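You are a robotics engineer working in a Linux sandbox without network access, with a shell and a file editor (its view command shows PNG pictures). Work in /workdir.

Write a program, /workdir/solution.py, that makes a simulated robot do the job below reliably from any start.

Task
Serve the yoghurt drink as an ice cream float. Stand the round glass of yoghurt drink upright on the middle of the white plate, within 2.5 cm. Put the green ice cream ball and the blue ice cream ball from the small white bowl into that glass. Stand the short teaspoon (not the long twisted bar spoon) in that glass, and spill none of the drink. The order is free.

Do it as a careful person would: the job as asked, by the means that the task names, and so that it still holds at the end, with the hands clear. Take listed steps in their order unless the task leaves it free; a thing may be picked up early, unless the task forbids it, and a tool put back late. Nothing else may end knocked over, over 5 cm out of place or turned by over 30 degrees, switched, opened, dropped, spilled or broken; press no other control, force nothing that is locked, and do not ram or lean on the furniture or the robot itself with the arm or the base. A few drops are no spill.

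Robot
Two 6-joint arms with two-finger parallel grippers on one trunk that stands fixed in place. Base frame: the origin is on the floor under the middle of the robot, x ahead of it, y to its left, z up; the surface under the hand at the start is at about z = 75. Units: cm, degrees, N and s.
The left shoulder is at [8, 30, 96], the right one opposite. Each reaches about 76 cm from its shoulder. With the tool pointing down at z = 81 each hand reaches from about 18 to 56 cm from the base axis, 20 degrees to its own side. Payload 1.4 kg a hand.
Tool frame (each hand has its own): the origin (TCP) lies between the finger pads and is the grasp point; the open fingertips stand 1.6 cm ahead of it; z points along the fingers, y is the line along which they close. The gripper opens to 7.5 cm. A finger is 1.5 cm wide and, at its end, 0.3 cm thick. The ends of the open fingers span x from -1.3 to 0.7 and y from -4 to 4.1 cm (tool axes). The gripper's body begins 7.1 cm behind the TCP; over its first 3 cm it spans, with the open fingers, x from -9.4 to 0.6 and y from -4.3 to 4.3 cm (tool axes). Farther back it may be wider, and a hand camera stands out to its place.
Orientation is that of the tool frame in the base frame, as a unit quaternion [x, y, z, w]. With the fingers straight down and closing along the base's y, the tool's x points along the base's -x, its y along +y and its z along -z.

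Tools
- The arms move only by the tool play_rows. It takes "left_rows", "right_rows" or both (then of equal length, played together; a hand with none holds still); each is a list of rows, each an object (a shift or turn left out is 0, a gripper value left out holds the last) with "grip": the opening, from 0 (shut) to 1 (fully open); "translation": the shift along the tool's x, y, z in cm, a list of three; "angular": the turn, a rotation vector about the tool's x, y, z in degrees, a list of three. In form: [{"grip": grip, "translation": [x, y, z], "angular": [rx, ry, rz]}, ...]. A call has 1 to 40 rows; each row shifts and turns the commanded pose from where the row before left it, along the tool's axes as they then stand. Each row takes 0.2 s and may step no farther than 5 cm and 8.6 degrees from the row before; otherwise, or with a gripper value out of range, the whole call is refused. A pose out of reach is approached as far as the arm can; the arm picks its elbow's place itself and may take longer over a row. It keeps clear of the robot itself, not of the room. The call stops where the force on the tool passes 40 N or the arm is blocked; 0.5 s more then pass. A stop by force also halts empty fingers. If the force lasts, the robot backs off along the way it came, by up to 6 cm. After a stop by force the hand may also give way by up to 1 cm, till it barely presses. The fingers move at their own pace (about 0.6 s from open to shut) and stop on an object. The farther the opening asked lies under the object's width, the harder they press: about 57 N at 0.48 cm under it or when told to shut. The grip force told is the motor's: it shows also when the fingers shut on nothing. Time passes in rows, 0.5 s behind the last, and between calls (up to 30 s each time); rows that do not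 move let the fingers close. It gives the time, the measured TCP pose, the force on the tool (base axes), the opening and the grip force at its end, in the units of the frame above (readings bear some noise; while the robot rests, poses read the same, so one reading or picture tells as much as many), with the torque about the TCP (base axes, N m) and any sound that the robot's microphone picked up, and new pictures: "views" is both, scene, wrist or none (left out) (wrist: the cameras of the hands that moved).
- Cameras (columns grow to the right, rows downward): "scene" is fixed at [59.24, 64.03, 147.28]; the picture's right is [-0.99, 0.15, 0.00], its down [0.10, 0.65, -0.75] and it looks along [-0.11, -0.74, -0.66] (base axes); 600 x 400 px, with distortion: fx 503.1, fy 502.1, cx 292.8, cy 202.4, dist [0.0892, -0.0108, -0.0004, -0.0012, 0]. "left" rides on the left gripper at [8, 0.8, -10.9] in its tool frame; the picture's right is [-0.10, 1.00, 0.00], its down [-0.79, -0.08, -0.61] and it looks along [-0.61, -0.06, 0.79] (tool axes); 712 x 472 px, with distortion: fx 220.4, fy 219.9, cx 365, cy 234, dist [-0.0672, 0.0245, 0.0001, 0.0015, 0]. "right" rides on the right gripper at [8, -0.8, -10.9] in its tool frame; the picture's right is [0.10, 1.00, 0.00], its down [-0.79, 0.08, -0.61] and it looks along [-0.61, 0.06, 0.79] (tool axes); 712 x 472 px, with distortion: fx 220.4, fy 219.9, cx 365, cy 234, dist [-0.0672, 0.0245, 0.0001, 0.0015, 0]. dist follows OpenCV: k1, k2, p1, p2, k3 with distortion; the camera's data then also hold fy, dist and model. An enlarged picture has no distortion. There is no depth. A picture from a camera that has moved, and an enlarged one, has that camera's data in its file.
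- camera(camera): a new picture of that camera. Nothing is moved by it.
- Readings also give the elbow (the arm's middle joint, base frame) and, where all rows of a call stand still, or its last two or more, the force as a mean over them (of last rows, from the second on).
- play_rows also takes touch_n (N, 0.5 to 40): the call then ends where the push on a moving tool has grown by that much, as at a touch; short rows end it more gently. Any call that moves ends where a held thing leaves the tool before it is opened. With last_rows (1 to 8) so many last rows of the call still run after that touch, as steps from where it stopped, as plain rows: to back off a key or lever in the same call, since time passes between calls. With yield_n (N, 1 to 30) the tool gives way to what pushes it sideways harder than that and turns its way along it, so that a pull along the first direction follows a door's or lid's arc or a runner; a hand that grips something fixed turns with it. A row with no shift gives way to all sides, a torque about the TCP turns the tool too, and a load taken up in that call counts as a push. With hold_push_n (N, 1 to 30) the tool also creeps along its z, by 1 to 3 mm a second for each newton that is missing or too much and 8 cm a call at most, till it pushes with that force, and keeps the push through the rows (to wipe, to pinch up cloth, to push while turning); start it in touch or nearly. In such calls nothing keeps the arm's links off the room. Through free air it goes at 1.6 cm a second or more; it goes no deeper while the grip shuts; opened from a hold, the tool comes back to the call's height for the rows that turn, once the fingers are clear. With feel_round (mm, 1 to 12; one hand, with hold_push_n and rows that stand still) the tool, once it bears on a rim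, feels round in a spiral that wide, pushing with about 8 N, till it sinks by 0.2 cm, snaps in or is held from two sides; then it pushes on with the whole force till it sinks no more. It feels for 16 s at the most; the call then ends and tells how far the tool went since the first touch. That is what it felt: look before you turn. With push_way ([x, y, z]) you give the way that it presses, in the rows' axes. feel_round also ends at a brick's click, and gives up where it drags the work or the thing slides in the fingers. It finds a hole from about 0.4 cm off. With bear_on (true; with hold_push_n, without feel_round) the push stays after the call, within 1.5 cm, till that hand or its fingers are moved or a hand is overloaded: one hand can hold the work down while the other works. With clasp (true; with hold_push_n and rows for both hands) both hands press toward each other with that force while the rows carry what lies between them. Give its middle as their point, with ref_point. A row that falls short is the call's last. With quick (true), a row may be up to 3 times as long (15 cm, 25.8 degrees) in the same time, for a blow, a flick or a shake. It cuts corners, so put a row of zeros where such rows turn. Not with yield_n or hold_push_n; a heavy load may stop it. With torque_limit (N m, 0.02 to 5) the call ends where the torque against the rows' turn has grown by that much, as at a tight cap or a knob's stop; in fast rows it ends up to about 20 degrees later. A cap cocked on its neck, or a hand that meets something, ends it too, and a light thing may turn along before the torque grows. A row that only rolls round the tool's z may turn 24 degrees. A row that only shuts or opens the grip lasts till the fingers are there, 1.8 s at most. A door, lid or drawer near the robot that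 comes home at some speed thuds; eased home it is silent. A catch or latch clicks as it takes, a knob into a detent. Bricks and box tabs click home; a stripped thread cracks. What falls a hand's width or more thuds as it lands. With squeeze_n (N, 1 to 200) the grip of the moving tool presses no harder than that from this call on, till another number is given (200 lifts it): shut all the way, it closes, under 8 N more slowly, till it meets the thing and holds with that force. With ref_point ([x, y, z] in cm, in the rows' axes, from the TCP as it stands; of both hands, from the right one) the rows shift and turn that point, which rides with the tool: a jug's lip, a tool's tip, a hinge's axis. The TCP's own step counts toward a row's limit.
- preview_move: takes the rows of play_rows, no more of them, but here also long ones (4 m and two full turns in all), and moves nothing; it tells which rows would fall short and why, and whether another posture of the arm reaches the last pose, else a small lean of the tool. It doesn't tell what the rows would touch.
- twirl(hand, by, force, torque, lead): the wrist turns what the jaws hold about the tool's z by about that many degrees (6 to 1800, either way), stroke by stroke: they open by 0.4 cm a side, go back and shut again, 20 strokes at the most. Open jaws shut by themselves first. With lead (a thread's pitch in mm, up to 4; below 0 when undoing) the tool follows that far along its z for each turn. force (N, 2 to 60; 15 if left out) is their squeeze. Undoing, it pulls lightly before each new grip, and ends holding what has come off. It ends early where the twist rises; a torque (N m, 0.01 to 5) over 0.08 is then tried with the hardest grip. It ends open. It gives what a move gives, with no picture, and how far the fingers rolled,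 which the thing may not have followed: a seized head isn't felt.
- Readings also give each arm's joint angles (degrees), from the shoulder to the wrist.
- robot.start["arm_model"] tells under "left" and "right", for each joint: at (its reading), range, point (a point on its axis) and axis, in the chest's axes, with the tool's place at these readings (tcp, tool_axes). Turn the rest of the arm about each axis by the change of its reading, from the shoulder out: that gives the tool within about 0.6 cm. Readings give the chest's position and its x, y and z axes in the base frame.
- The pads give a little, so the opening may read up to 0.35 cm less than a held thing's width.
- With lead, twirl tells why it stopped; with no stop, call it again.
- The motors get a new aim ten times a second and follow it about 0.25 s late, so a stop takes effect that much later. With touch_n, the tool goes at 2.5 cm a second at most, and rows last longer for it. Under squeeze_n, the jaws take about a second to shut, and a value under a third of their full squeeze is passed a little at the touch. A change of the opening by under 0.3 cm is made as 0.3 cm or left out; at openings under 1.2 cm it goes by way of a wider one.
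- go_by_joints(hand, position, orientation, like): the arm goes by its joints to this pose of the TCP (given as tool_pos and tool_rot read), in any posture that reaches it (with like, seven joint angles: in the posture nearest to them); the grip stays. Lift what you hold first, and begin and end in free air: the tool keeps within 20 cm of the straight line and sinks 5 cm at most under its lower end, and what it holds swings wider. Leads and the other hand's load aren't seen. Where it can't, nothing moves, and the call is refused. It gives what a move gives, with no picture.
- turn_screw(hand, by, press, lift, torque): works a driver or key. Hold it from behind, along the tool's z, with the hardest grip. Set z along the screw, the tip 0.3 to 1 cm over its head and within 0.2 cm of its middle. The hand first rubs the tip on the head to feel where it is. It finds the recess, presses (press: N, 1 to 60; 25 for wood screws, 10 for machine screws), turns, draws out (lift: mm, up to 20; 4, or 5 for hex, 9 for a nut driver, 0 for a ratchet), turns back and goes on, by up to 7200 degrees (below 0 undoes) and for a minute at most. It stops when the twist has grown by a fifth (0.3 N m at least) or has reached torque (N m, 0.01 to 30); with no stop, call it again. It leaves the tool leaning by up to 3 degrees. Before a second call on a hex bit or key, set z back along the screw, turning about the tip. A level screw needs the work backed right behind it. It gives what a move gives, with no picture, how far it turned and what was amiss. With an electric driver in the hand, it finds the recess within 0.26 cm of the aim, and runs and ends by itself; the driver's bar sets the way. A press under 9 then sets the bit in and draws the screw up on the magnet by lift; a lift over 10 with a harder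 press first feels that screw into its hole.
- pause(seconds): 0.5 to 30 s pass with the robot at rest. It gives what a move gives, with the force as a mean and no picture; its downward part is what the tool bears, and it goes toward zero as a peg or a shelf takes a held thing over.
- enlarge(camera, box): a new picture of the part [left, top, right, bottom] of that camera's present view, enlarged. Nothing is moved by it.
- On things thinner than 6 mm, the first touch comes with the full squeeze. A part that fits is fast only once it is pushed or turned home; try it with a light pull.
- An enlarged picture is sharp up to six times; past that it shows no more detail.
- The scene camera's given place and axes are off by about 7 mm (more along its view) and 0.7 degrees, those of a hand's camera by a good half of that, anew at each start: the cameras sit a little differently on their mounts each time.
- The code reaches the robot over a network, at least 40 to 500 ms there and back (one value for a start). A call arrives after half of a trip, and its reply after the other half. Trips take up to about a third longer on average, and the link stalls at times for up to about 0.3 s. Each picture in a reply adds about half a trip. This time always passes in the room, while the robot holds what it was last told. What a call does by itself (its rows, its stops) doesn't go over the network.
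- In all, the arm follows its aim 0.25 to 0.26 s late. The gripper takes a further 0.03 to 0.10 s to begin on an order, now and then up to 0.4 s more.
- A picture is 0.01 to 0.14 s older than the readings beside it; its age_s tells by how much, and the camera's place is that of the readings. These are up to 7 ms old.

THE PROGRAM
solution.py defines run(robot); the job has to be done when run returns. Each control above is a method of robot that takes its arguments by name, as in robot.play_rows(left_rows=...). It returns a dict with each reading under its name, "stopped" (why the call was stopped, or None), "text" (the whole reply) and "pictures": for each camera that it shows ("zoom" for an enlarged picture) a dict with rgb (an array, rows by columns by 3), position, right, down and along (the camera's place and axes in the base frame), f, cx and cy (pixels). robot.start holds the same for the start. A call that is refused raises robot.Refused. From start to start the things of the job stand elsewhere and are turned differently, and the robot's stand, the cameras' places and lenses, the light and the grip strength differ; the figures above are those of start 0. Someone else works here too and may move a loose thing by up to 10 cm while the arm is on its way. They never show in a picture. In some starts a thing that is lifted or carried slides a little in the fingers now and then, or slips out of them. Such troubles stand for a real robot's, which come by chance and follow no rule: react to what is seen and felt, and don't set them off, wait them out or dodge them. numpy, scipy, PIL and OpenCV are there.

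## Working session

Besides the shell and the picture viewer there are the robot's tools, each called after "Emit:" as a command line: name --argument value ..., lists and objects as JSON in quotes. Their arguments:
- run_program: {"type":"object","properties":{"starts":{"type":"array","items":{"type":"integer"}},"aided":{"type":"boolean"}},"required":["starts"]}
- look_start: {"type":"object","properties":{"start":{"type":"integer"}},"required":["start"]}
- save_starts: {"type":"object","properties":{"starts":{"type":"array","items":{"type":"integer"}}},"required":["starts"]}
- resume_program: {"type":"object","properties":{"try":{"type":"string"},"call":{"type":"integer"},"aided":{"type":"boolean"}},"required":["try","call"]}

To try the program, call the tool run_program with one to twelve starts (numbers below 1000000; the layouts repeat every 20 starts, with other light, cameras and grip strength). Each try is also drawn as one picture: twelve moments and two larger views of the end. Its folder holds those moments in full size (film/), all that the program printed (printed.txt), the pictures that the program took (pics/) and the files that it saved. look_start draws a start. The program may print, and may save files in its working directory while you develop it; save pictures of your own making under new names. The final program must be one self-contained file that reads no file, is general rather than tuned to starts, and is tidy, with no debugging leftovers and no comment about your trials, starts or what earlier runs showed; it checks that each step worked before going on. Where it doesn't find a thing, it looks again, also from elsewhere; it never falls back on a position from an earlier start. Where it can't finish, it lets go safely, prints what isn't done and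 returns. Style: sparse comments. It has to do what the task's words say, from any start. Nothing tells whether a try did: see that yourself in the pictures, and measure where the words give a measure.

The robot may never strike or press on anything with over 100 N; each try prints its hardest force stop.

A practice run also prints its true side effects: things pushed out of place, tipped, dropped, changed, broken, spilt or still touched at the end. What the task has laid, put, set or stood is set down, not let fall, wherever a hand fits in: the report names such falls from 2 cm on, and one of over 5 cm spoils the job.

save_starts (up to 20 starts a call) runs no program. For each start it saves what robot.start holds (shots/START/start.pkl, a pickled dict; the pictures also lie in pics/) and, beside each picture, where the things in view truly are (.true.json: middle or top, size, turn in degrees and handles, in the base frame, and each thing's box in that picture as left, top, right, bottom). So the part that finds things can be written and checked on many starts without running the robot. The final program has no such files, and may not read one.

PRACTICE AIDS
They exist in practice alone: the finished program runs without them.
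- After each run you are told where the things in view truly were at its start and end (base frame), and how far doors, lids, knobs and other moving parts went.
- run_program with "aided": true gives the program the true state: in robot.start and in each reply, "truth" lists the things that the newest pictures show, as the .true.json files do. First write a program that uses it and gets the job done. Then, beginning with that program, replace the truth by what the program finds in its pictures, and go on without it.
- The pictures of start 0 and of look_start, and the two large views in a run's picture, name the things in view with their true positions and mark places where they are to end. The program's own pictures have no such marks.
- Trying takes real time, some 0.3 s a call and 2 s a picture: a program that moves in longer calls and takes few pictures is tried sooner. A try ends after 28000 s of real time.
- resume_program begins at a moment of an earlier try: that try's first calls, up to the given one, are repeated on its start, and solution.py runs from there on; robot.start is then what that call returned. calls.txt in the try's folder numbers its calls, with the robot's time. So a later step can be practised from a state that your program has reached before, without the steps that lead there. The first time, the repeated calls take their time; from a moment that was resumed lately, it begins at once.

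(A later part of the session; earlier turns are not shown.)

```bash
cd /workdir && cat src/fit.py src/see.py src/arm.py
```

```text
def linear(rgb):
    """Brightness, yellowness and greenness as parts of the picture's usual brightness."""
    r, g, b = rgb.astype(np.float32).transpose(2, 0, 1) / max(np.percentile(rgb[::4, ::4], 75), 60)
    return np.dstack([(r + g + b) / 3, (r + g) / 2 - b, g - (r + b) / 2]).astype(np.float32)


def sample(img, px):
    px = px.astype(np.float32)
    return np.vstack([cv2.remap(img, px[i:i + 30000], None, cv2.INTER_LINEAR, borderMode=cv2.BORDER_REPLICATE) for i in range(0, len(px), 30000)])


def snap(img, px, normal, sign, reach, floor):
    """The strongest step across each outline point: its place and its weight (0 to 1).

    sign holds the expected change of each channel along the normal; all zeros takes any step."""
    steps = np.linspace(-reach, reach, 2 * int(np.ceil(2 * reach)) + 1)
    along = np.stack([-normal[:, 1], normal[:, 0]], -1)
    line = px[:, None] + normal[:, None] * steps[None, :, None]
    profile = sum(sample(img, line + k * along[:, None]) for k in (-3, -1.5, 0, 1.5, 3)) / 5
    slope = np.gradient(profile, steps, axis=1)
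    free = ~sign.any(axis=1)
    gain = np.where(free[:, None], np.linalg.norm(slope, axis=2), np.einsum('nsc,nc->ns', slope, sign)).clip(0)
    gain = gain * (1 - 0.4 * (steps / reach) ** 2)
    k = gain[:, 1:-1].argmax(1) + 1
    lo, top, hi = (gain[np.arange(len(px)), k + i] for i in (-1, 0, 1))
    shift = steps[k] + (steps[1] - steps[0]) * np.clip(0.5 * (lo - hi) / np.minimum(lo - 2 * top + hi, -1e-9), -1, 1)
    return px + normal * shift[:, None], top ** 2 / (top ** 2 + floor ** 2) * (top >= np.maximum(lo, hi))


def fit_outline(view, outline, x0, mean, spread, reaches, floor=0.01, near=1.0):
    """Moves the parameters till outline(x) -> (pixels, normals, signs, visible) lies on the picture's edges.

    Gives the parameters and the share of the visible outline that found its edge."""
    source, x = linear(view.rgb), np.array(x0, float)
    for reach in reaches:
        sigma = max(0.8, reach / 6)
        px, normal, sign, seen = outline(x)
        if seen.sum() < 12:
            return x, 0.0
        edge, weight = snap(blur(source, sigma), px, normal, sign, reach, floor / np.sqrt(sigma))
        weight, scale = weight * seen, max(near * 0.7, reach / 4)
        for _ in range(4):
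            miss = ((outline(x)[0] - edge) * normal).sum(1)
            J = np.array([((outline(x + d)[0] - edge) * normal).sum(1) - miss for d in np.diag(spread * 0.01)]).T / 0.01
            w = weight / (1 + (miss / scale) ** 2) ** 2 / scale ** 2 * 0.15
            x = x - spread * np.linalg.solve(J.T @ (J * w[:, None]) + np.eye(len(x)), J.T @ (w * miss) + (x - mean) / spread)
    miss = ((outline(x)[0] - edge) * normal).sum(1)
    return x, float((weight * np.exp(-0.5 * (miss / near) ** 2)).sum() / seen.sum())


def trace(view, pts, tangent, outward):
    """Pixels of outline points and their normals, on the side that outward points to."""
    px = view.project(pts)
    t = unit(view.project(pts + 0.02 * tangent) - px + 1e-9)
    normal = np.stack([t[:, 1], -t[:, 0]], -1)
    side = ((view.project(pts + 0.02 * outward) - px) * normal).sum(1)
    return px, normal * np.where(side < 0, -1, 1)[:, None]


ANY, DARK, YELLOW = (0.0, 0.0, 0.0), (1.0, 0.0, 0.0), (0.0, -1.5, 0.0)
FINGER_EDGE = np.array([[.65, 1.85, -4], [.65, .68, -1.1], [.65, .22, 1.5], [.65, .13, 1.6], [.65, 0, 1.6], [-.6, 0, 1.6], [-1.7, 0, .4]])
FINGER_HULL = np.array([[.65, 0, 1.6], [.65, .25, 1.6], [-.6, 0, 1.6], [.65, 2.7, -6.1], [-7, 0, -6.1], [-7, 2.7, -6.1], [.65, 0, -7.1]])
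BODY_HULL = np.array([[x, y, z] for x in (0.7, -9.4) for y in (-4.6, 4.6) for z in (-6.6, -10)] + [[-3, y, -15] for y in (-4, 4)])


def circle(z, r, count, sign=ANY):
    a = 2 * np.pi * (np.arange(count) + 0.5) / count
    out = np.c_[np.cos(a), np.sin(a), 0 * a]
    return np.hstack([out * r + z * UP, np.cross(UP, out), out, np.tile(sign, (count, 1)), np.ones((count, 1))])


def contour(eye, z, inset, sign):
    """Where the line of sight grazes the glass."""
    r = np.interp(z, GLASS_Z, GLASS_R) - inset
    slope = (np.interp(z + 0.2, GLASS_Z, GLASS_R) - np.interp(z - 0.2, GLASS_Z, GLASS_R)) / 0.4
    c = (r + slope * (eye[2] - z)) / np.hypot(*eye[:2])
    rows = []
    for side in (1, -1):
        a = np.arctan2(eye[1], eye[0]) + side * np.arccos(c.clip(-1, 1))
        pts, normal = np.c_[r * np.cos(a), r * np.sin(a), z], np.c_[np.cos(a), np.sin(a), -slope]
        rows.append(np.c_[pts, unit(np.cross(normal, pts - eye)), unit(normal), np.tile(sign, (len(z), 1)), np.abs(c) < 0.98])
    return np.vstack(rows)


# An outline's rows hold: place, tangent, outward direction, the step expected there, and whether it shows.
def glass_outline(eye):
    level = circle(DRINK_H, DRINK_R, 72)
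    level[level[:, 6:8] @ eye[:2] < DRINK_R, 9:12] = YELLOW
    return np.vstack([level, circle(RIM_H, RIM_R - 0.15, 32), circle(RIM_H, RIM_R + 0.15, 40),
                      contour(eye, 0.55 + 2.5 * np.linspace(0, 1, 24) ** 1.5, 0.08, YELLOW),
                      contour(eye, np.linspace(3.6, 8.6, 16), 0.03, ANY)])


def plate_outline(eye):
    return np.vstack([circle(PLATE_H, PLATE_R, 200), circle(PLATE_H - 0.6, PLATE_R - 0.9, 60)])


def bowl_outline(eye):
    return np.vstack([circle(BOWL_H, BOWL_R, 100), circle(BOWL_H, BOWL_R - 0.3, 100), circle(BOWL_FLOOR, 3.3, 40)])


def ball_outline(colour):
    def outline(eye):
        rows = circle(0, BALL_R, 60, (0, -1, -1.5) if colour == 'green' else (0, 1.5, 0))
        facing = Rot.align_vectors([unit(eye)], [UP])[0].as_matrix()
        rows[:, :9] = (rows[:, :9].reshape(-1, 3, 3) @ facing.T).reshape(-1, 9)
        return rows
    return outline


class Look(View):
    """A hand camera's picture, with the tool's pose and the part of it that the hand leaves open."""

    def __init__(self, pic, mount, width):
        super().__init__(pic)
        self.tool = self.R @ mount['R'].T
        self.tcp, self.width = self.p - self.tool @ mount['p'], width
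        self.remount(mount['error'])
        cover = np.zeros(self.rgb.shape[:2], np.uint8)
        for hull in ((FINGER_HULL + [0, width / 2, 0]), (FINGER_HULL + [0, width / 2, 0]) * [1, -1, 1], BODY_HULL):
            cv2.fillConvexPoly(cover, cv2.convexHull(self.project(self.tcp + hull @ self.tool.T).astype(np.int32)), 1)
        self.open = cv2.dilate(cover, np.ones((7, 7), np.uint8)) == 0

    def hiding(self, pts):
        look = copy.copy(self)
        cover = cv2.fillConvexPoly(np.zeros(self.open.shape, np.uint8), cv2.convexHull(self.project(pts).clip(-2000, 2000).astype(np.int32)), 1)
        look.open = self.open & (cover == 0)
        return look

    def remount(self, error):
        self.p, self.R = self.p + self.tool @ error[:3], self.R @ rotvec([0, 0, error[3]])
        return self

    def tilted(self, tilt):
        look, turn = copy.copy(self), rotvec([*tilt, 0])
        look.p, look.R, look.tool = self.tcp + turn @ (self.p - self.tcp), turn @ self.R, turn @ self.tool
        return look

    def mount_error(self):
        """How the camera sits off its mount, from where the fingers show."""
        steps = [np.linspace(a, b, max(2, int(np.linalg.norm(b - a) / 0.12)), endpoint=False) for a, b in zip(FINGER_EDGE, FINGER_EDGE[1:])]
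        edge = np.vstack(steps) + [0, self.width / 2, 0]
        mid, along = (edge[1:] + edge[:-1]) / 2, unit(edge[1:] - edge[:-1])
        pts, tangent = (np.vstack([a, a * [1, -1, 1]]) @ self.tool.T for a in (mid, along))
        side = np.repeat([1, -1], len(mid))[:, None]

        def outline(x):
            look = copy.copy(self).remount(x)
            px = look.project(self.tcp + pts)
            t = unit(look.project(self.tcp + pts + 0.02 * tangent) - px)
            return px, np.c_[-t[:, 1], t[:, 0]] * side, np.tile(DARK, (len(px), 1)), np.ones(len(px), bool)
        return fit_outline(self, outline, np.zeros(4), np.zeros(4), np.array([.4, .4, .5, .01]), (14, 10, 6, 4, 3), floor=0.04)

    def seeds(self, shape, mean, spread, count):
        """The likeliest of many random poses, by the edges near their outlines."""
        x = mean + spread * np.random.default_rng(0).normal(size=(count, 5))
        rows = shape(self.tilted(mean[3:]).p - mean[:3])
        rows = rows[rows[:, 12] > 0][::3]
        turn = rotvec(np.c_[x[:, 3:], np.zeros(count)])
        pts = self.tcp + (x[:, None, :3] + rows[:, :3] - self.tcp) @ turn
        px, seen = self.project(pts), self.sees(pts, 3)
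        t = unit(self.project(pts + 0.02 * rows[:, 3:6]) - px + 1e-9)
        normal = np.stack([t[..., 1], -t[..., 0]], -1)
        normal *= np.sign(((self.project(pts + 0.02 * rows[:, 6:9]) - px) * normal).sum(-1))[..., None]
        img = linear(self.rgb)
        gy, gx = np.gradient(blur(img[..., 0], 1.0))
        norm = 1 / (blur(gx * gx + gy * gy, 1.5) + 0.006 ** 2)
        lines = blur(np.dstack([(gx * gx - gy * gy) * norm, 2 * gx * gy * norm]), 2.5)
        down, across = (sample(g, px) for g in np.gradient(blur(img, 3.0), axis=(0, 1)))
        nx, ny = normal[..., 0], normal[..., 1]
        c, s = np.moveaxis(sample(lines, px), -1, 0)
        step = ((across * nx[..., None] + down * ny[..., None]) * rows[:, 9:12]).sum(-1)
        hit = np.where(rows[:, 9:12].any(axis=1), np.tanh(step / 0.018), c * (nx * nx - ny * ny) + s * 2 * nx * ny)
        score = (hit * seen).sum(1) / (seen.sum(1) + 0.25 * len(rows)) - 0.004 * (((x - mean) / spread) ** 2).sum(1)
        return x[np.argsort(-score)[:5]]

    def measure(self, shape, foot, reach, tilt=(0, 0), height=0.8, lean=4.0):
        """Fits a round thing near foot, and the hand's unread tilt with it. Gives foot, tilt and the fit's score."""
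        mean = np.r_[foot, tilt]
        spread = np.array([reach, reach, height, np.radians(lean), np.radians(lean)])

        def outline(x):
            look = self.tilted(x[3:])
            rows = shape(look.p - x[:3])
            pts = rows[:, :3] + x[:3]
            return *trace(look, pts, rows[:, 3:6], rows[:, 6:9]), rows[:, 9:12], look.sees(pts, 4) & (rows[:, 12] > 0)
        fits = [fit_outline(self, outline, x, mean, spread, (12, 8, 5, 3, 2.5)) for x in self.seeds(shape, mean, spread, int(3000 + 700 * reach ** 2))]
        x, score = max(fits, key=lambda fit: fit[1])
        self.debug = outline(x), fits  #D
        return x[:3], x[3:], score


FOLDED = np.array([0, 5, 88, 80, 90, 0.0])
OPEN = 7.5


class Trouble(Exception):
    """An attempt did not work out; the step may be tried again."""


def heading(v):
    return np.degrees(np.arctan2(v[1], v[0]))


def flat(v):
    return np.array([v[0], v[1], 0.0])


def eased(count):
    s = np.arange(1, count + 1) / count
    return 0.5 * s + 0.25 * (1 - np.cos(np.pi * s))


class Arm:
    """aim is the commanded pose; p and R are the pose as read, which trails it."""

    def __init__(self, robot, side):
        start = robot.start
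        self.robot, self.side, self.outward = robot, side, 1 if side == 'left' else -1
        self.kin = Kinematics(start['arm_model'][side], start['chest position'], start['chest axes'])
        self.base, self.parked = self.kin.point[0], False
        self.read(start)
        self.aim, self.aim_R = self.p, self.R
        view = View(start['pictures'][side])
        self.mount = {'p': self.R.T @ (view.p - self.p), 'R': self.R.T @ view.R, 'error': np.zeros(4), 'score': 0.0}
        self.calibrate(start['pictures'][side])

    def read(self, reply):
        self.p = np.array(reply[self.side + '_tool_pos'], float)
        self.R = Rot.from_quat(reply[self.side + '_tool_rot']).as_matrix()
        self.q = np.array(reply[self.side + '_joint angles'], float)[self.kin.live]
        self.width = reply[self.side + '_gripper_width']

    def calibrate(self, pic):
        error, score = Look(pic, dict(self.mount, error=np.zeros(4)), self.width).mount_error()
        if score > max(self.mount['score'], 0.4):
            self.mount.update(error=error, score=score)

    def look(self):
        pic = self.robot.camera(camera=self.side)['pictures'][self.side]
        if self.width > OPEN - 0.1 and self.mount['score'] < 0.85:
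            self.calibrate(pic)
        return Look(pic, self.mount, self.width)

    def play(self, poses, grip=None, **options):
        rows, p, R = [], self.aim, self.aim_R
        for p1, R1 in poses:
            rows.append({'translation': (R.T @ (p1 - p)).tolist(), 'angular': np.degrees(logrot(R.T @ R1)).tolist()})
            p, R = p1, R1
        if grip is not None:
            rows[0]['grip'] = min(grip / OPEN, 1.0)
        self.parked = False
        for i in range(0, len(rows), 40):
            reply = self.robot.play_rows(**{self.side + '_rows': rows[i:i + 40]}, **options)
            self.read(reply)
            log_move(self, reply, p, R, len(rows))  #D
            if reply['stopped']:
                self.aim, self.aim_R = self.p, self.R
                raise Trouble(f'the {self.side} arm stopped: {reply["stopped"]}')
        self.aim, self.aim_R = (self.p, self.R) if 'out of reach' in reply['text'] else (p, R)

    def grip(self, width, wait=0, **options):
        self.play([(self.aim, self.aim_R)] * (1 + wait), grip=width, **options)

    def shift(self, by, R=None, step=1.5, turn=4.0, **options):
        w = np.zeros(3) if R is None else logrot(self.aim_R.T @ R)
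        count = max(1, int(np.ceil(max(np.linalg.norm(by) / step, np.degrees(np.linalg.norm(w)) / turn))))
        self.play([(self.aim + np.asarray(by) * s, self.aim_R @ rotvec(w * s)) for s in eased(count)], **options)

    def reach(self, p, step=1.5, within=0.15, slack=1.7):
        """Goes straight till the reading is at p, without winding the command up by more than slack."""
        self.shift(p - self.p, step=step)
        for _ in range(3):
            if np.linalg.norm(p - self.p) < within or np.linalg.norm(self.aim + p - 2 * self.p) > slack:
                break
            self.shift(p - self.p, step=step)

    def lower(self, xy, lowest, step=0.4):
        """Goes down over xy till the hand no longer follows (True) or is at lowest."""
        stalls, moving = 0, False
        for _ in range(int((self.p[2] - lowest) / step) + 8):
            before = self.p[2]
            self.shift(np.r_[np.clip(0.6 * (xy[:2] - self.p[:2]), -0.4, 0.4), -step], step=0.3)
            followed = before - self.p[2] > 0.4 * step
            moving, stalls = moving or followed, 0 if followed else stalls + 1
            if stalls >= (2 if moving else 5):
                return True
            if self.p[2] < lowest:
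                break
        return False

    def solve(self, p, R):
        """Joint angles for a pose, or None."""
        seeds = [np.array([heading(p - 20 * R[:, 2] - self.base), 30, 90, 20, 90, roll]) for roll in (-80, 0, 80)]
        seed = max(seeds, key=lambda q: np.trace(self.kin.forward(q)[1].T @ R))
        q, miss = self.kin.inverse(p, R, seed, margin=4.0)
        return q if miss < 0.1 else None

    def joints(self):
        return self.kin.inverse(self.aim, self.aim_R, self.q, margin=0.0)[0]

    def path(self, q0, q1, arch, step):
        def poses(shares):
            return [self.kin.forward(q0 + (q1 - q0) * s - np.array([0, arch, 0, 0, 0, 0]) * np.sin(np.pi * s) ** 0.7)[:2] for s in shares]
        fine = poses(np.linspace(0, 1, 25).clip(0, 0.9999))
        size = max(max(np.linalg.norm(a[0] - b[0]) / step, np.degrees(np.linalg.norm(logrot(a[1].T @ b[1]))) / 5.2) for a, b in zip(fine, fine[1:]))
        return poses(eased(int(24 * size) + 1).clip(0, 1 - 1e-9))

    def swing(self, q, body, step=3.0, **options):
        """Goes by the joints, arching the way till body (tool-frame points) stays above the things on the counter."""
        if self.parked:
            self.fold(q[0])
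        for arch in (0, 5, 10, 15, 20):
            poses = self.path(self.joints(), q, arch, step)
            heights = [(p + body @ R.T)[:, 2].min() for p, R in poses]
            if min(heights) >= min(TABLE + 12, heights[0] - 0.3, heights[-1] - 0.3):
                break
        self.play(poses, **options)

    def fold(self, turn=None):
        q = self.joints()
        folded = np.r_[q[0], FOLDED[1:]]
        if np.abs(q - folded).max() > 12:
            self.parked = False
            self.swing(folded, hand_points(self.width))
        if turn is not None and abs(turn - q[0]) > 2:
            self.play(self.path(self.joints(), np.r_[turn, FOLDED[1:]], 0, 3.0))
        self.parked = False

    def park(self):
        if not self.parked:
            self.fold(50 * self.outward)
            self.parked = True
```

```bash
cd /workdir && cat src/room.py src/dev.py
```

```text
PLATFORM = np.array([[-30, -43, 0], [16, 43, 84]])
CLUTTER_H = 12.0
PROFILES = {
    'plate': np.array([[0, PLATE_FLOOR], [4.3, PLATE_FLOOR], [PLATE_R - 0.2, PLATE_H], [PLATE_R, PLATE_H]]),
    'bowl': np.array([[0, BOWL_FLOOR], [3.3, BOWL_FLOOR], [4.5, 2.2], [BOWL_R - 0.3, BOWL_H], [BOWL_R, BOWL_H]]),
    'glass': np.array([[0, DRINK_H], [2.9, DRINK_H], [2.95, 9.2], [3.3, 9.2], [4.1, 4.0]]),
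    'ball': np.array([[0, BALL_R], [0.6, 1.05], [1.05, 0.6], [BALL_R, 0]])}


def box_points(x, y, z):
    return np.stack(np.meshgrid(x, y, z), -1).reshape(-1, 3)


def hand_points(width):
    """Points on the fingers, the gripper's body, the camera and the wrist, in the tool frame."""
    depth = np.array([0, 0.4, 0.8, 1.3, 1.8, 2.3, 2.9, 3.5, 4.2, 5, 6, 7.7])
    thick = np.interp(depth, [0, 2.7, 7.7], [0.25, 0.7, 2.6])
    fingers = [np.c_[0.65 - part * (1.25 + 0.85 * depth), side * (width / 2 + thick), 1.6 - depth] for part in (0, 0.5, 1) for side in (1, -1)]
    return np.vstack(fingers + [box_points(np.linspace(-9.4, 0.6, 5), np.linspace(-4.4, 4.4, 5), [-7.1, -10]),
                                box_points([-8, -1], [-3.5, 3.5], [-14, -19, -24, -28]),
                                box_points([7, 8.7, 10.4], [-2.2, 0, 2.2], [-10.2, -13.4]), box_points([1, 4], [-1.5, 1.5], [-13, -16])])


def glass_points():
    return np.vstack([circle(z, r, 16)[:, :3] for z, r in ((0, 2.9), (0.8, 3.7), (3, 4.15), (6, 3.8), (9.3, 3.4))])


def spoon_points(centre, way):
    side = np.cross(UP, way)
    return np.vstack([centre + np.linspace(-7, 7, 12)[:, None] * way, centre + 4.8 * way + 1.45 * side, centre + 4.8 * way - 1.45 * side])


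def distance_table(profile):
    r, z = np.meshgrid(np.arange(0, 25, 0.05), np.arange(-5, 25, 0.05), indexing='ij')
    inside = z < np.interp(r, *profile.T, right=-9)
    return 0.05 * (distance_transform_edt(~inside) - distance_transform_edt(inside))


class Room:
    """Where things were last seen, and how far points are from them."""

    def __init__(self):
        self.at = {}
        self.tables = {kind: distance_table(profile) for kind, profile in PROFILES.items()}
        self.clutter = None

    def ground(self, p):
        tops = [self.at[n][2] + np.interp(np.linalg.norm(flat(p - self.at[n])), *PROFILES[n].T, right=-9) for n in ('plate', 'bowl') if n in self.at]
        return max(tops + [TABLE])

    def gap(self, pts, name):
        d, table = pts - self.at[name], self.tables[name if name in PROFILES else 'ball']
        i, j = np.hypot(d[..., 0], d[..., 1]) / 0.05, (d[..., 2] + 5) / 0.05
        return table[i.clip(0, table.shape[0] - 1).astype(int), j.clip(0, table.shape[1] - 1).astype(int)].min(-1)

    def clearance(self, pts, skip=()):
        """The least distance of each set of points from the robot's platform and the things."""
        gaps = [np.linalg.norm(pts - pts.clip(*PLATFORM), axis=-1).min(-1) - 0.5]
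        gaps += [self.gap(pts, name) for name in self.at if name not in skip]
        if self.clutter is not None and 'clutter' not in skip:
            plan, distance = self.clutter
            i, j = (((pts[..., k] - a[0]) / plan.cell).clip(0, len(a) - 1).astype(int) for k, a in enumerate((plan.x, plan.y)))
            gaps.append(np.maximum(distance[i, j], pts[..., 2] - TABLE - CLUTTER_H).min(-1))
        return np.min(gaps, axis=0)

    def map_clutter(self, look, centre):
        """Takes whatever is neither bare counter nor known, and is wider than cutlery, for a tall thing."""
        plan = Plan(look, (centre[0] - 20, centre[0] + 20), (centre[1] - 20, centre[1] + 20), 0.25)
        img, seen = plan.layer(TABLE)
        busy = (plan.plain(img) < 0.4) & seen & (plan.x[:, None] > PLATFORM[1, 0] + 3)
        for name, radius, height in (('plate', PLATE_R, PLATE_H), ('bowl', BOWL_R, BOWL_H), ('glass', 4, 9.2)):
            for z in np.linspace(0, height, 4) if name in self.at else ():
                spot, scale = look.on_plane(look.project(self.at[name] + z * UP), TABLE), (look.p[2] - TABLE) / max(look.p[2] - TABLE - z, 3)
                busy &= np.hypot(plan.x[:, None] - spot[0], plan.y - spot[1]) > radius * scale + 2.5
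        busy = cv2.morphologyEx(busy.astype(np.uint8), cv2.MORPH_CLOSE, np.ones((5, 5), np.uint8))
        busy = cv2.morphologyEx(busy, cv2.MORPH_OPEN, cv2.getStructuringElement(cv2.MORPH_ELLIPSE, (19, 19)), borderValue=0)
        self.clutter = (plan, distance_transform_edt(busy == 0) * plan.cell) if busy.any() else None


import time, pickle
np.set_printoptions(precision=2, suppress=True, linewidth=200)
TRUTH, SPY, FITS = {}, [], []
NAMES = {'plate': 'side plate', 'bowl': 'small bowl', 'glass': 'round glass', 'spoon': 'teaspoon', 'green': 'green ice cream ball', 'blue': 'blue ice cream ball'}
MOVES = open('moves.txt', 'w')


class Spy:
    def __init__(self, robot):
        self.robot, self.start, self.Refused, self.n, self.t, self.spent = robot, robot.start, robot.Refused, 0, 0, {}
        self.t0 = time.time()
        self.note(robot.start)
        SPY.append(self)

    def note(self, r):
        for t in r.get('truth', []):
            TRUTH[t['name']] = t
        self.t = r.get('time', self.t)
        return r

    def __getattr__(self, name):
        def call(**kw):
            t0 = time.time()
            r = self.note(getattr(self.robot, name)(**kw))
            self.n += 1
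            a = self.spent.setdefault(name, [0, 0]); a[0] += 1; a[1] += time.time() - t0
            return r
        return call

    def done(self):
        log('spent', {k: (v[0], round(v[1])) for k, v in self.spent.items()}, round(time.time() - self.t0))


def log(*a):
    line = f'[{SPY[0].n} {SPY[0].t:.0f}s] ' + ' '.join(str(x) for x in a)
    MOVES.write(line + '\n'); MOVES.flush()
    if a[0] in ('TROUBLE', 'spent'):
        print(line)


def rel(name, p):
    t = TRUTH.get(NAMES[name])
    if not t:
        return ''
    c = np.array(t['centre'], float)
    if name not in ('green', 'blue'):
        c[2] = t['foot_top_z'][0]
    return 'd=' + str(np.array(p) - c[:len(p)])


def log_truth(name):
    t = TRUTH.get(NAMES[name])
    if t:
        log('   TRUE', name, t['centre'], 'yaw', t['yaw'], 'tilt', t['tilt'], t['foot_top_z'])


def log_move(arm, r, p, R, n):
    extra = [l[:160] for l in r['text'].split('\n') if not l.startswith(('time', 'left_', 'right_', 'chest')) and 'allow a turn' not in l]
    MOVES.write(f"    . {SPY[0].n} {arm.side[0]} n={n} p={arm.p} lag={arm.p - p} {np.degrees(logrot(arm.R @ R.T)).round(1)} F={r[arm.side + '_wrist_force']} w={arm.width} {r[arm.side + '_finger_force']} {r['stopped'] or ''} {extra or ''}\n")


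def keep(look, **kw):
    FITS.append(dict(n=SPY[0].n, tcp=look.tcp, tool=look.tool, p=look.p, R=look.R, width=look.width, open=np.packbits(look.open), truth={k: TRUTH.get(v) for k, v in NAMES.items()}, **kw))
    pickle.dump(FITS, open('fits.pkl', 'wb'))


def log_fit(look, name, foot, tilt, score, value=None):
    log('fit', name, foot, 'tilt', np.degrees(tilt).round(1), 'score', round(score, 2), '' if value is None else round(value, 2), rel(name, foot), 'tcp', look.tcp)
    keep(look, name=name, foot=foot, tilt=tilt, score=score, px=look.debug[0][0][look.debug[0][3]])


def log_spoon(look, c, h, score):
    t = TRUTH.get('teaspoon')
    log('fit spoon', c, round(h), 'score', round(score, 2), rel('spoon', c), round((h - t['yaw'] + 180) % 360 - 180) if t else '', 'tcp', look.tcp)
    keep(look, name='spoon', foot=c, tilt=(0, 0), heading=h, score=score, px=look.project(spoon_points(c + 0.7 * UP, rotvec(np.radians(h) * UP)[:, 0])))
```

```bash
cd /workdir && cat src/job.py
```

```text
SHAPES = {'plate': plate_outline, 'bowl': bowl_outline, 'glass': glass_outline}
SURE = {'plate': 0.4, 'bowl': 0.4, 'glass': 0.45, 'spoon': 0.5}
GLASS_GRIP_H = 7.25
BALL_IN_HAND, BALL_OPENING = np.array([-0.2, 0, 0.9]), 3.9
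SPOON_GRIP, SPOON_OPENING, TIP_CORNER = 3.3, 3.2, np.array([-0.6, 0, 1.6])


class Job:
    def __init__(self, robot):
        self.robot, self.room = robot, Room()
        self.arms = [Arm(robot, 'right'), Arm(robot, 'left')]
        self.scene_error = np.zeros(3)

    def take(self, arm):
        for other in self.arms:
            if other is not arm:
                other.park()
        return arm

    def travel(self, arm, p, R, load=None, **options):
        q = arm.solve(p, R)
        if q is None:
            raise Trouble('a place is out of reach')
        body = hand_points(arm.width)
        self.take(arm).swing(q, body if load is None else np.vstack([body, load]), **options)

    # Finding things

    def scene(self):
        return View(self.robot.camera(camera='scene')['pictures']['scene'])

    def overviews(self):
        """The counter from the fixed camera, then from the hands, turned several ways."""
        for arm in self.arms:
            arm.park()
        yield self.scene()
        for turn in (-35, 0, -65):
            for arm in self.arms:
                self.take(arm).fold(turn * arm.outward)
                yield arm.look()

    def guesses(self, name):
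        for view in self.overviews():
            by_hand = isinstance(view, Look)
            plan = Plan(view, cell=0.3 if by_hand and name != 'spoon' else 0.2)
            score = plan.spoon()[0] if name == 'spoon' else getattr(plan, name)()
            for value, xy in plan.peaks(score, 2, 6.0):
                log('guess', name, round(value, 2), xy, rel(name, xy))  #D
                if value > (0.3 if by_hand else 0.45):
                    yield np.r_[xy, TABLE] - (0 if by_hand else self.scene_error)

    def vantage(self, target, distance, arms=None):
        """An arm and a steep pose from which its camera shows target."""
        for pitch in (12, 22, 32, 42, 52):
            for arm in sorted(arms or self.arms, key=lambda a: np.linalg.norm(target - a.base) + (8 if a.parked else 0)):
                for turn in (0, 25, -25, 50, -50):
                    R = tool_frame(heading(target - arm.base) + turn, pitch)
                    p = target - distance * R[:, 2]
                    p[2] = max(p[2], TABLE + 14)
                    if self.room.clearance(p + hand_points(OPEN) @ R.T) > 2.5 and arm.solve(p, R) is not None:
                        return arm, p, R
        raise Trouble('no view of a place')

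    def look_at(self, target, distance=15, arms=None):
        arm, p, R = self.vantage(target, distance, arms)
        self.travel(arm, p, R, grip=OPEN)
        return arm, arm.look()

    def measure(self, look, name, reaches, tilt=(0, 0), near=None):
        """Updates where a round thing is. Gives the look with its tilt mended, or None."""
        for reach in reaches:
            foot, found, score = look.measure(SHAPES[name], self.room.at[name] if near is None else near, reach, tilt)
            log_fit(look, name, foot, found, score)  #D
            if score > SURE[name] and -2.5 < foot[2] - TABLE < 3.5:
                self.room.at[name] = foot
                return look.tilted(found)
        return None

    def find(self, name, arms=None):
        """Brings a hand's camera over a round thing and measures it."""
        known = [self.room.at.pop(name)] if name in self.room.at else []
        for guess in itertools.chain(known, self.guesses(name)):
            try:
                arm, look = self.look_at(guess + (0.6 * UP if name == 'glass' else 0), 17 if name != 'bowl' else 15, arms)
            except Trouble:
                continue
            look = self.measure(look, name, (2.0, 5.0), near=guess)
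            if look:
                return arm, look
        raise Trouble(f'the {name} was not found')

    def survey(self):
        for arm in self.arms:
            arm.park()
        plan = Plan(self.scene())
        for name in SHAPES:
            value, xy = plan.peaks(getattr(plan, name)(), 1)[0]
            log('survey', name, round(value, 2), xy, rel(name, xy))  #D
            if value > 0.5:
                self.room.at[name] = np.r_[xy, TABLE]
        seen = self.room.at.get('plate')
        self.find('plate')
        if seen is not None and np.linalg.norm(seen - self.room.at['plate']) < 6:
            self.scene_error = flat(seen - self.room.at['plate'])
            for name in set(self.room.at) - {'plate'}:
                self.room.at[name] = self.room.at[name] - self.scene_error

    # The glass

    def glass_grasp(self, foot):
        """The arm and the steepest side grasp that reach the glass, and the plate with it."""
        for pitch in range(45, 80, 3):
            for arm in sorted(self.arms, key=lambda a: np.linalg.norm(foot - a.base)):
                for turn in (0, 15, -15, 30, -30):
                    R = tool_frame(heading(foot - arm.base) + turn, pitch)
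                    p = foot + (GLASS_GRIP_H + 0.65 / np.sin(np.radians(pitch))) * UP
                    hand = hand_points(OPEN) @ R.T
                    way = np.array([p - back * R[:, 2] + hand for back in (0, 4, 8)])
                    if self.room.clearance(way, ('glass', 'plate')).min() > 1.5 and all(
                            arm.solve(p + 2.0 * unit(flat(R[:, 2])) + rise * UP, R) is not None for rise in (-1, 6)):
                        return arm, R, p - foot
        raise Trouble('the glass is out of reach')

    def grasp_glass(self):
        if 'glass' not in self.room.at:
            self.find('glass')
        arm, R, grip = self.glass_grasp(self.room.at['glass'])
        self.travel(arm, self.room.at['glass'] + grip - 12 * R[:, 2] + 2 * UP, R, grip=OPEN)
        before = self.room.at['glass']
        for back, reaches in ((6.5, (2.0, 5.0)), (3.0, (1.0, 4.0)), (0.0, (0.7, 3.0))):
            look = self.measure(arm.look(), 'glass', reaches)
            if not look or (back < 6 and np.linalg.norm(self.room.at['glass'] - before) > 2.5):
                if not look:
                    del self.room.at['glass']
                arm.shift(7 * UP - 3 * unit(flat(R[:, 2])))
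                raise Trouble('the glass is not where it was')
            before = self.room.at['glass']
            arm.reach(before + grip - back * R[:, 2], step=1.5 if back else 0.6)
        if self.measure(arm.look(), 'glass', (0.5,)):
            miss = self.room.at['glass'] + grip - arm.p
            if np.linalg.norm(miss) > 0.3:
                arm.reach(arm.p + miss.clip(-1, 1), step=0.5)
        arm.grip(0, wait=3, squeeze_n=35)
        if not 6.0 < arm.width < 7.3:
            self.release_glass(arm)
            raise Trouble('the glass was missed')
        self.measure(arm.look(), 'glass', (0.5,))
        return arm

    def release_glass(self, arm):
        arm.grip(OPEN, wait=1)
        arm.shift(2.5 * UP - 1.0 * unit(flat(arm.R[:, 2])), step=0.6)
        arm.shift(5 * UP - 3.0 * unit(flat(arm.R[:, 2])))

    def carry(self, arm, p, R, step):
        """Brings the laden hand to a pose as read, in stages, since its sag changes on the way."""
        p0, R0 = arm.p, arm.R
        count = int(np.linalg.norm(p - p0) / 10) + 1
        for s in np.arange(1, count + 1) / count:
            turn = R0 @ rotvec(s * logrot(R0.T @ R)) @ arm.R.T
            arm.shift(p0 + s * (p - p0) - arm.p, turn @ arm.aim_R, step=step, turn=2.0)

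    def glass_route(self, arm, level, hang):
        """The turn and the height with which the held glass gets to the plate most freely."""
        goal, best = self.room.at['plate'] + PLATE_FLOOR * UP, []
        body = np.vstack([hand_points(arm.width) @ level.T, hang + glass_points()])
        for turn in heading(goal - arm.base) - heading(level[:, 2]) + np.array([0, -10, 10, -20, 20, -30, 30, -45, 45, -60, 60]):
            Z = rotvec(np.radians(turn) * UP)
            end = goal - Z @ hang
            if all(arm.solve(end + rise * UP, Z @ level) is not None for rise in (-1, 5)):
                gap = self.room.clearance(end + body @ Z.T, ('glass', 'plate'))
                best.append((min(gap, 3.5) - 0.02 * len(best), turn))
        if not best:
            raise Trouble('the plate is out of reach')
        turn = max(best)[1]
        start, end = arm.p, goal - rotvec(np.radians(turn) * UP) @ hang
        for rise in np.arange(2.6, 12, 0.8):
            way = [flat(start + s * (end - start)) + (end[2] + rise) * UP + body @ rotvec(np.radians(s * turn) * UP).T for s in np.linspace(0, 1, 25)]
            if self.room.clearance(np.array(way), ('glass', 'plate')).min() > min(1.5, max(best)[0]):
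                break
        return rotvec(np.radians(turn) * UP), end[2] + rise

    def place_glass(self):
        arm = self.grasp_glass()
        level, hang = arm.R, self.room.at['glass'] - arm.p
        Z, height = self.glass_route(arm, level, hang)
        log('route', arm.side, 'pitch', round(np.degrees(np.arccos(-level[2, 2]))), 'hang', hang, 'turn', round(np.degrees(logrot(Z)[2])), 'height', round(height, 1))  #D
        try:
            spot = flat(arm.p) - 0.5 * unit(flat(level[:, 2])) + height * UP
            for _ in range(7):
                if arm.p[2] < height - 0.4:
                    self.carry(arm, arm.p + (spot - arm.p).clip(-1, [1, 1, 2.5]), level, 0.5)
            for attempt in range(4):
                spot = flat(self.room.at['plate'] - Z @ hang) + height * UP
                if attempt and np.linalg.norm(flat(spot - arm.p)) < 1.2:
                    break
                self.carry(arm, spot, Z @ level, 1.2)
                look = arm.look().hiding(arm.p + Z @ hang + glass_points() * [1.1, 1.1, 1.1] - 0.5 * UP)
                if not self.measure(look, 'plate', (1.5, 5.0)):
                    self.refind_plate()
            goal = self.room.at['plate'] + PLATE_FLOOR * UP - Z @ hang
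            self.carry(arm, flat(goal) + arm.p[2] * UP, Z @ level, 0.5)
            touched = arm.lower(goal, goal[2] - 1.5)
            log('set down', touched, arm.p - goal)  #D
        finally:
            self.room.at['glass'] = flat(arm.p + hang) + TABLE * UP
        self.release_glass(arm)

    def refind_plate(self):
        plan = Plan(self.scene())
        value, xy = plan.peaks(plan.plate(), 1)[0]
        if value > 0.35:
            self.room.at['plate'] = np.r_[xy, self.room.at['plate'][2]] - self.scene_error

    def glass_is_placed(self):
        if 'glass' not in self.room.at or np.linalg.norm(flat(self.room.at['glass'] - self.room.at['plate'])) > 12:
            return False
        arm, look = self.find('glass')
        foot = self.room.at['glass']
        if not self.measure(look.hiding(foot + glass_points()), 'plate', (1.5, 5.0)):
            self.find('plate')
        log('off the middle', self.room.at['glass'] - self.room.at['plate'])  #D
        return np.linalg.norm(flat(self.room.at['glass'] - self.room.at['plate'])) < 1.6

    # The balls

    def spot_ball(self, look, colour, near, reach):
        """Measures a ball near a place, in a look whose tilt is known."""
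        plan = Plan(look, (near[0] - reach - 4, near[0] + reach + 4), (near[1] - reach - 4, near[1] + reach + 4), 0.1)
        value, xy = plan.peaks(plan.ball(colour, near[2]) * (np.hypot(plan.x[:, None] - near[0], plan.y - near[1]) < reach), 1)[0]
        centre, _, score = look.measure(ball_outline(colour), np.r_[xy, near[2]], 0.3, height=0.1, lean=0.01)
        log_fit(look, colour, centre, (0, 0), score, value)  #D
        self.room.at.pop(colour, None)
        if value > 0.15 and score > 0.4:
            self.room.at[colour] = centre
        return colour in self.room.at

    def spot_balls_in_bowl(self, look):
        for colour in ('green', 'blue'):
            self.spot_ball(look, colour, self.room.at['bowl'] + (BOWL_FLOOR + BALL_R) * UP, 4.0)

    def ball_grasp(self, colour):
        ball, hand = self.room.at[colour], hand_points(BALL_OPENING) - BALL_IN_HAND
        choices = []
        for arm in self.arms:
            frames = [(pitch, turn, roll) for pitch in (0, 10, 20, 30, 40) for turn in (range(-180, 180, 30) if pitch else [0])
                      for roll in range(-180, 180, 15) if np.sin(np.radians(pitch)) * abs(np.sin(np.radians(roll))) < 0.35]
            Rs = np.array([tool_frame(heading(ball - arm.base) + turn, pitch, roll) for pitch, turn, roll in frames])
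            pts = ball + hand @ Rs.transpose(0, 2, 1)
            tips = np.linalg.norm(hand, axis=1) < 3.0
            gap = np.minimum(self.room.clearance(pts[:, ~tips], (colour, 'glass', 'clutter')), self.room.clearance(pts[:, tips] + 0.7 * UP, (colour, 'glass', 'clutter')))
            wide = self.room.clearance(pts, set(self.room.at) - {'glass'})
            for R, a, b, (pitch, turn, roll) in zip(Rs, gap, wide, frames):
                awkward = abs((turn - roll + 180) % 360 - 180) / 400 + abs(R[2, 1]) * 0.7 + pitch * (1 - np.cos(np.radians(turn))) / 150
                choices.append((min(a, 0.9) + min(b - 2.5, 0) - awkward - 0.3 * arm.parked, len(choices), arm, R))
        for value, _, arm, R in sorted(choices, reverse=True)[:600]:
            if all(arm.solve(ball - R @ BALL_IN_HAND + rise * UP, R) is not None for rise in (0, 11)):
                log('ball grasp', arm.side, round(value, 2), 'z', R[:, 2], 'x', R[:, 0])  #D
                return arm, R
        raise Trouble(f'the {colour} ball is out of reach')

    def pick_ball(self, colour):
        arm, look = self.find('bowl')
        self.spot_balls_in_bowl(look)
        if colour not in self.room.at:
            raise Trouble(f'the {colour} ball is not in the bowl')
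        arm, R = self.ball_grasp(colour)
        self.travel(arm, self.room.at[colour] - R @ BALL_IN_HAND + 10 * UP, R, grip=BALL_OPENING)
        for rise, reaches in ((3.2, (1.5, 5.0)), (0.0, (0.8,))):
            before = self.room.at[colour]
            look = self.measure(arm.look(), 'bowl', reaches)
            if look:
                self.spot_balls_in_bowl(look)
            if not look or np.linalg.norm(self.room.at.get(colour, 0) - before) > (3.0 if rise else 1.2):
                arm.shift((TABLE + 13 - arm.p[2]) * UP)
                raise Trouble(f'the {colour} ball is not where it was')
            arm.reach(self.room.at[colour] - look.tool @ BALL_IN_HAND + rise * UP, step=1.2 if rise else 0.5, slack=1.4)
        arm.look()  #D
        arm.grip(0, wait=6, squeeze_n=4)
        arm.look()  #D
        del self.room.at[colour]
        arm.shift((TABLE + 13 - arm.p[2]) * UP, step=1.0)
        if not 1.7 < arm.width < 2.9:
            raise Trouble(f'the {colour} ball was missed')
        return arm

    def drop_ball(self, arm, colour):
        top = self.room.at['glass'] + 9.2 * UP
        for pitch in (17, 24, 31, 38, 45):
            R = tool_frame(heading(top - arm.base), pitch)
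            spot = unit(flat(R[:, 2])) * (pitch - 15) * 0.035 - R @ BALL_IN_HAND
            if all(arm.solve(top + spot + R[:, 2] * 2 + rise * UP, R) is not None for rise in (0, 7)):
                break
        self.travel(arm, top + spot + 5 * UP, R, step=1.5)
        for rise, reaches in ((1.8, (2.0, 5.0)), (-1.6, (0.7,))):
            if not self.measure(arm.look(), 'glass', reaches):
                raise Trouble('the glass is not where it was')
            arm.reach(self.room.at['glass'] + spot + (9.2 + rise) * UP, step=0.7, slack=1.4)
        arm.look()  #D
        log_truth(colour)  #D
        if arm.width < 1.7:
            raise Trouble(f'the {colour} ball slipped out')
        arm.grip(arm.width + 0.6, wait=3)
        arm.shift(7 * UP, step=0.8)
        arm.look()  #D
        log_truth(colour)  #D

    # The spoon

    def spot_spoon(self, look, near, reach, headings=range(0, 360, 6)):
        plan = Plan(look, (near[0] - reach - 11, near[0] + reach + 11), (near[1] - reach - 11, near[1] + reach + 11), 0.125)
        score, headings = plan.spoon(near[2], headings)
        score[np.hypot(plan.x[:, None] - near[0], plan.y - near[1]) > reach] = 0
        i, j = np.unravel_index(score.argmax(), score.shape)
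        log_spoon(look, np.array([plan.x[i], plan.y[j], near[2]]), headings[i, j], score[i, j])  #D
        if score[i, j] < SURE['spoon']:
            return None
        return np.array([plan.x[i], plan.y[j], near[2]]), rotvec(np.radians(headings[i, j]) * UP)[:, 0]

    def find_spoon(self):
        for guess in self.guesses('spoon'):
            try:
                arm, look = self.look_at(guess, 16)
            except Trouble:
                continue
            spoon = self.spot_spoon(look, guess, 12)
            if spoon:
                self.room.map_clutter(look, spoon[0])
                return spoon
        raise Trouble('the teaspoon was not found')

    def spoon_grasp(self, arm, spot, way, slant):
        """The pose with the finger ends on spot and the tool's x toward way, if the hand fits there."""
        c, s = np.cos(np.radians(slant)), np.sin(np.radians(slant))
        x, z = c * way + s * UP, s * way - c * UP
        R = np.c_[x, np.cross(z, x), z]
        p, hand = spot - R @ TIP_CORNER, hand_points(SPOON_OPENING)
        if self.room.clearance(p + hand[hand[:, 2] < -2] @ R.T) > 1.8 and all(arm.solve(p + rise * UP, R) is not None for rise in (-1, 11)):
            return R

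    def spoon_entry(self, arm, slant):
        """The hand's orientation with the held spoon standing in the glass."""
        foot, best = self.room.at['glass'], []
        for lean in (12, 18):
            for turn in (0, 15, -15, 30, -30, 45, -45, 60, -60):
                R = tool_frame(heading(foot - arm.base) + turn, 90 - slant - lean)
                p, back = foot + 11 * UP, -unit(flat(R[:, 2]))
                gap = self.room.clearance(p + hand_points(SPOON_OPENING) @ R.T, ('glass', 'clutter'))
                if gap > 1.8 and all(arm.solve(p + d, R) is not None for d in (-UP, 12 * UP, 12 * UP + 8 * back)):
                    best.append((min(gap, 4) - abs(turn) / 60 - lean / 10, len(best), R))
        return max(best)[2] if best else None

    def spoon_plan(self, centre, way, slants=(25, 20, 15, 10, 5)):
        for slant in slants:
            for arm in sorted(self.arms, key=lambda a: a.parked):
                R = self.spoon_grasp(arm, centre - SPOON_GRIP * way, way, slant)
                entry = None if R is None else self.spoon_entry(arm, slant)
                if entry is not None:
                    return arm, R, entry
        return None

    def pick_spoon(self, arm, R, centre, way, along):
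        """Takes the spoon at along from its middle. Gives its middle and its way in the tool frame."""
        self.travel(arm, centre + along * way - R @ TIP_CORNER + 10 * UP, R, grip=SPOON_OPENING)
        for rise, reach, turn in ((3.0, 4.0, 20), (1.2, 1.5, 8)):
            spoon = self.spot_spoon(arm.look(), centre, reach, heading(way) + np.linspace(-turn, turn, 17))
            if not spoon:
                arm.shift((TABLE + 13 - arm.p[2]) * UP)
                raise Trouble('the teaspoon is not where it was')
            Z = rotvec(np.radians(heading(spoon[1]) - heading(way)) * UP)
            (centre, way), R = spoon, Z @ R
            p = centre + along * way - R @ TIP_CORNER
            arm.shift(p + rise * UP - arm.p, R, step=1.0)
        touched = arm.lower(p, p[2] - 2.0)
        log('spoon touch', touched, arm.p - p)  #D
        arm.look()  #D
        arm.grip(0, wait=4, squeeze_n=30)
        held = TIP_CORNER + R.T @ (-along * way + 0.7 * UP), R.T @ way
        arm.look()  #D
        arm.shift(10 * UP, step=1.0)
        if arm.width < 0.08:
            raise Trouble('the teaspoon was missed')
        return held

    def turn_spoon(self, centre, way):
        """Lays the spoon so that it can be taken with its bowl on the camera's side."""
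        for arm in sorted(self.arms, key=lambda a: a.parked):
            for sense, slant in itertools.product((1, -1), (0, -12, 12, -24, 24)):
                R = self.spoon_grasp(arm, centre, sense * way, slant)
                moves = [(turn, np.array([x, y, 0])) for turn in range(-120, 121, 20) for x in (-8, -4, 0, 4, 8) for y in (-8, -4, 0, 4, 8)]
                for turn, by in sorted(moves, key=lambda m: abs(m[0]) / 15 + np.linalg.norm(m[1])) if R is not None else ():
                    Z = rotvec(np.radians(turn) * UP)
                    if (self.room.clearance(spoon_points(centre + by + 0.5 * UP, Z @ way)) > 3
                            and self.spoon_grasp(arm, centre + by, sense * Z @ way, slant) is not None
                            and all(self.spoon_plan(centre + by, rotvec(0.15 * k * UP) @ Z @ way, (20,)) for k in (-1, 1))):
                        log('turn spoon', arm.side, sense, slant, turn, by)  #D
                        self.pick_spoon(arm, R, centre, way, 0.0)
                        p = centre + by - Z @ R @ TIP_CORNER
                        arm.shift(p + 6 * UP - arm.p, Z @ arm.aim_R, turn=5.0)
                        arm.shift(-3.5 * UP, step=1.0)
                        arm.lower(p, p[2] - 2.0)
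                        arm.grip(SPOON_OPENING, wait=1)
                        arm.shift(13 * UP)
                        return
        raise Trouble('the teaspoon is out of reach')

    def stand_spoon(self):
        centre, way = self.find_spoon()
        plan = self.spoon_plan(centre, way)
        if plan is None:
            self.turn_spoon(centre, way)
            raise Trouble('the teaspoon had to be turned first')
        arm, R, entry = plan
        log('spoon plan', arm.side, 'z', R[:, 2], 'entry pitch', round(np.degrees(np.arccos(-entry[2, 2]))), 'heading', round(heading(entry[:, 2])))  #D
        middle, axis = self.pick_spoon(arm, R, centre, way, -SPOON_GRIP)
        tip, back = middle + SPOON_L / 2 * axis, -unit(flat(entry[:, 2]))
        self.travel(arm, self.room.at['glass'] + 11.5 * UP + 8 * back - entry @ tip, entry, load=np.array([middle, tip]), step=2.0)
        for behind, reaches in ((4.0, (2.0, 5.0)), (0.3, (1.0,))):
            look = self.measure(arm.look(), 'glass', reaches)
            log_truth('spoon')  #D
            if not look:
                raise Trouble('the glass is not where it was')
            goal = self.room.at['glass'] + behind * back - look.tool @ tip
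            arm.reach(goal + 11.0 * UP, step=1.0)
        arm.look()  #D
        log_truth('spoon')  #D
        arm.reach(goal + 5.0 * UP, step=0.6)
        touched = arm.lower(goal, goal[2] - 0.3)
        log('spoon in', touched, arm.p - goal)  #D
        arm.look()  #D
        log_truth('spoon')  #D
        arm.grip(2.5, wait=3)
        arm.shift(5 * back + 4 * UP, step=0.8)
        arm.look()  #D
        log_truth('spoon')  #D


def run(robot):
    robot = Spy(robot)  #D
    job = Job(robot)
    job.survey()
    for attempt in range(3):
        try:
            job.place_glass()
            if job.glass_is_placed():
                break
        except Trouble as trouble:
            log('TROUBLE', trouble)
    for colour in ('green', 'blue'):
        for attempt in range(3):
            try:
                job.drop_ball(job.pick_ball(colour), colour)
                break
            except Trouble as trouble:
                log('TROUBLE', trouble)
    for attempt in range(3):
        try:
            job.stand_spoon()
            break
        except Trouble as trouble:
            log('TROUBLE', trouble)
    job.glass_is_placed()
    for arm in job.arms:
        arm.park()
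    robot.done()  #D
```

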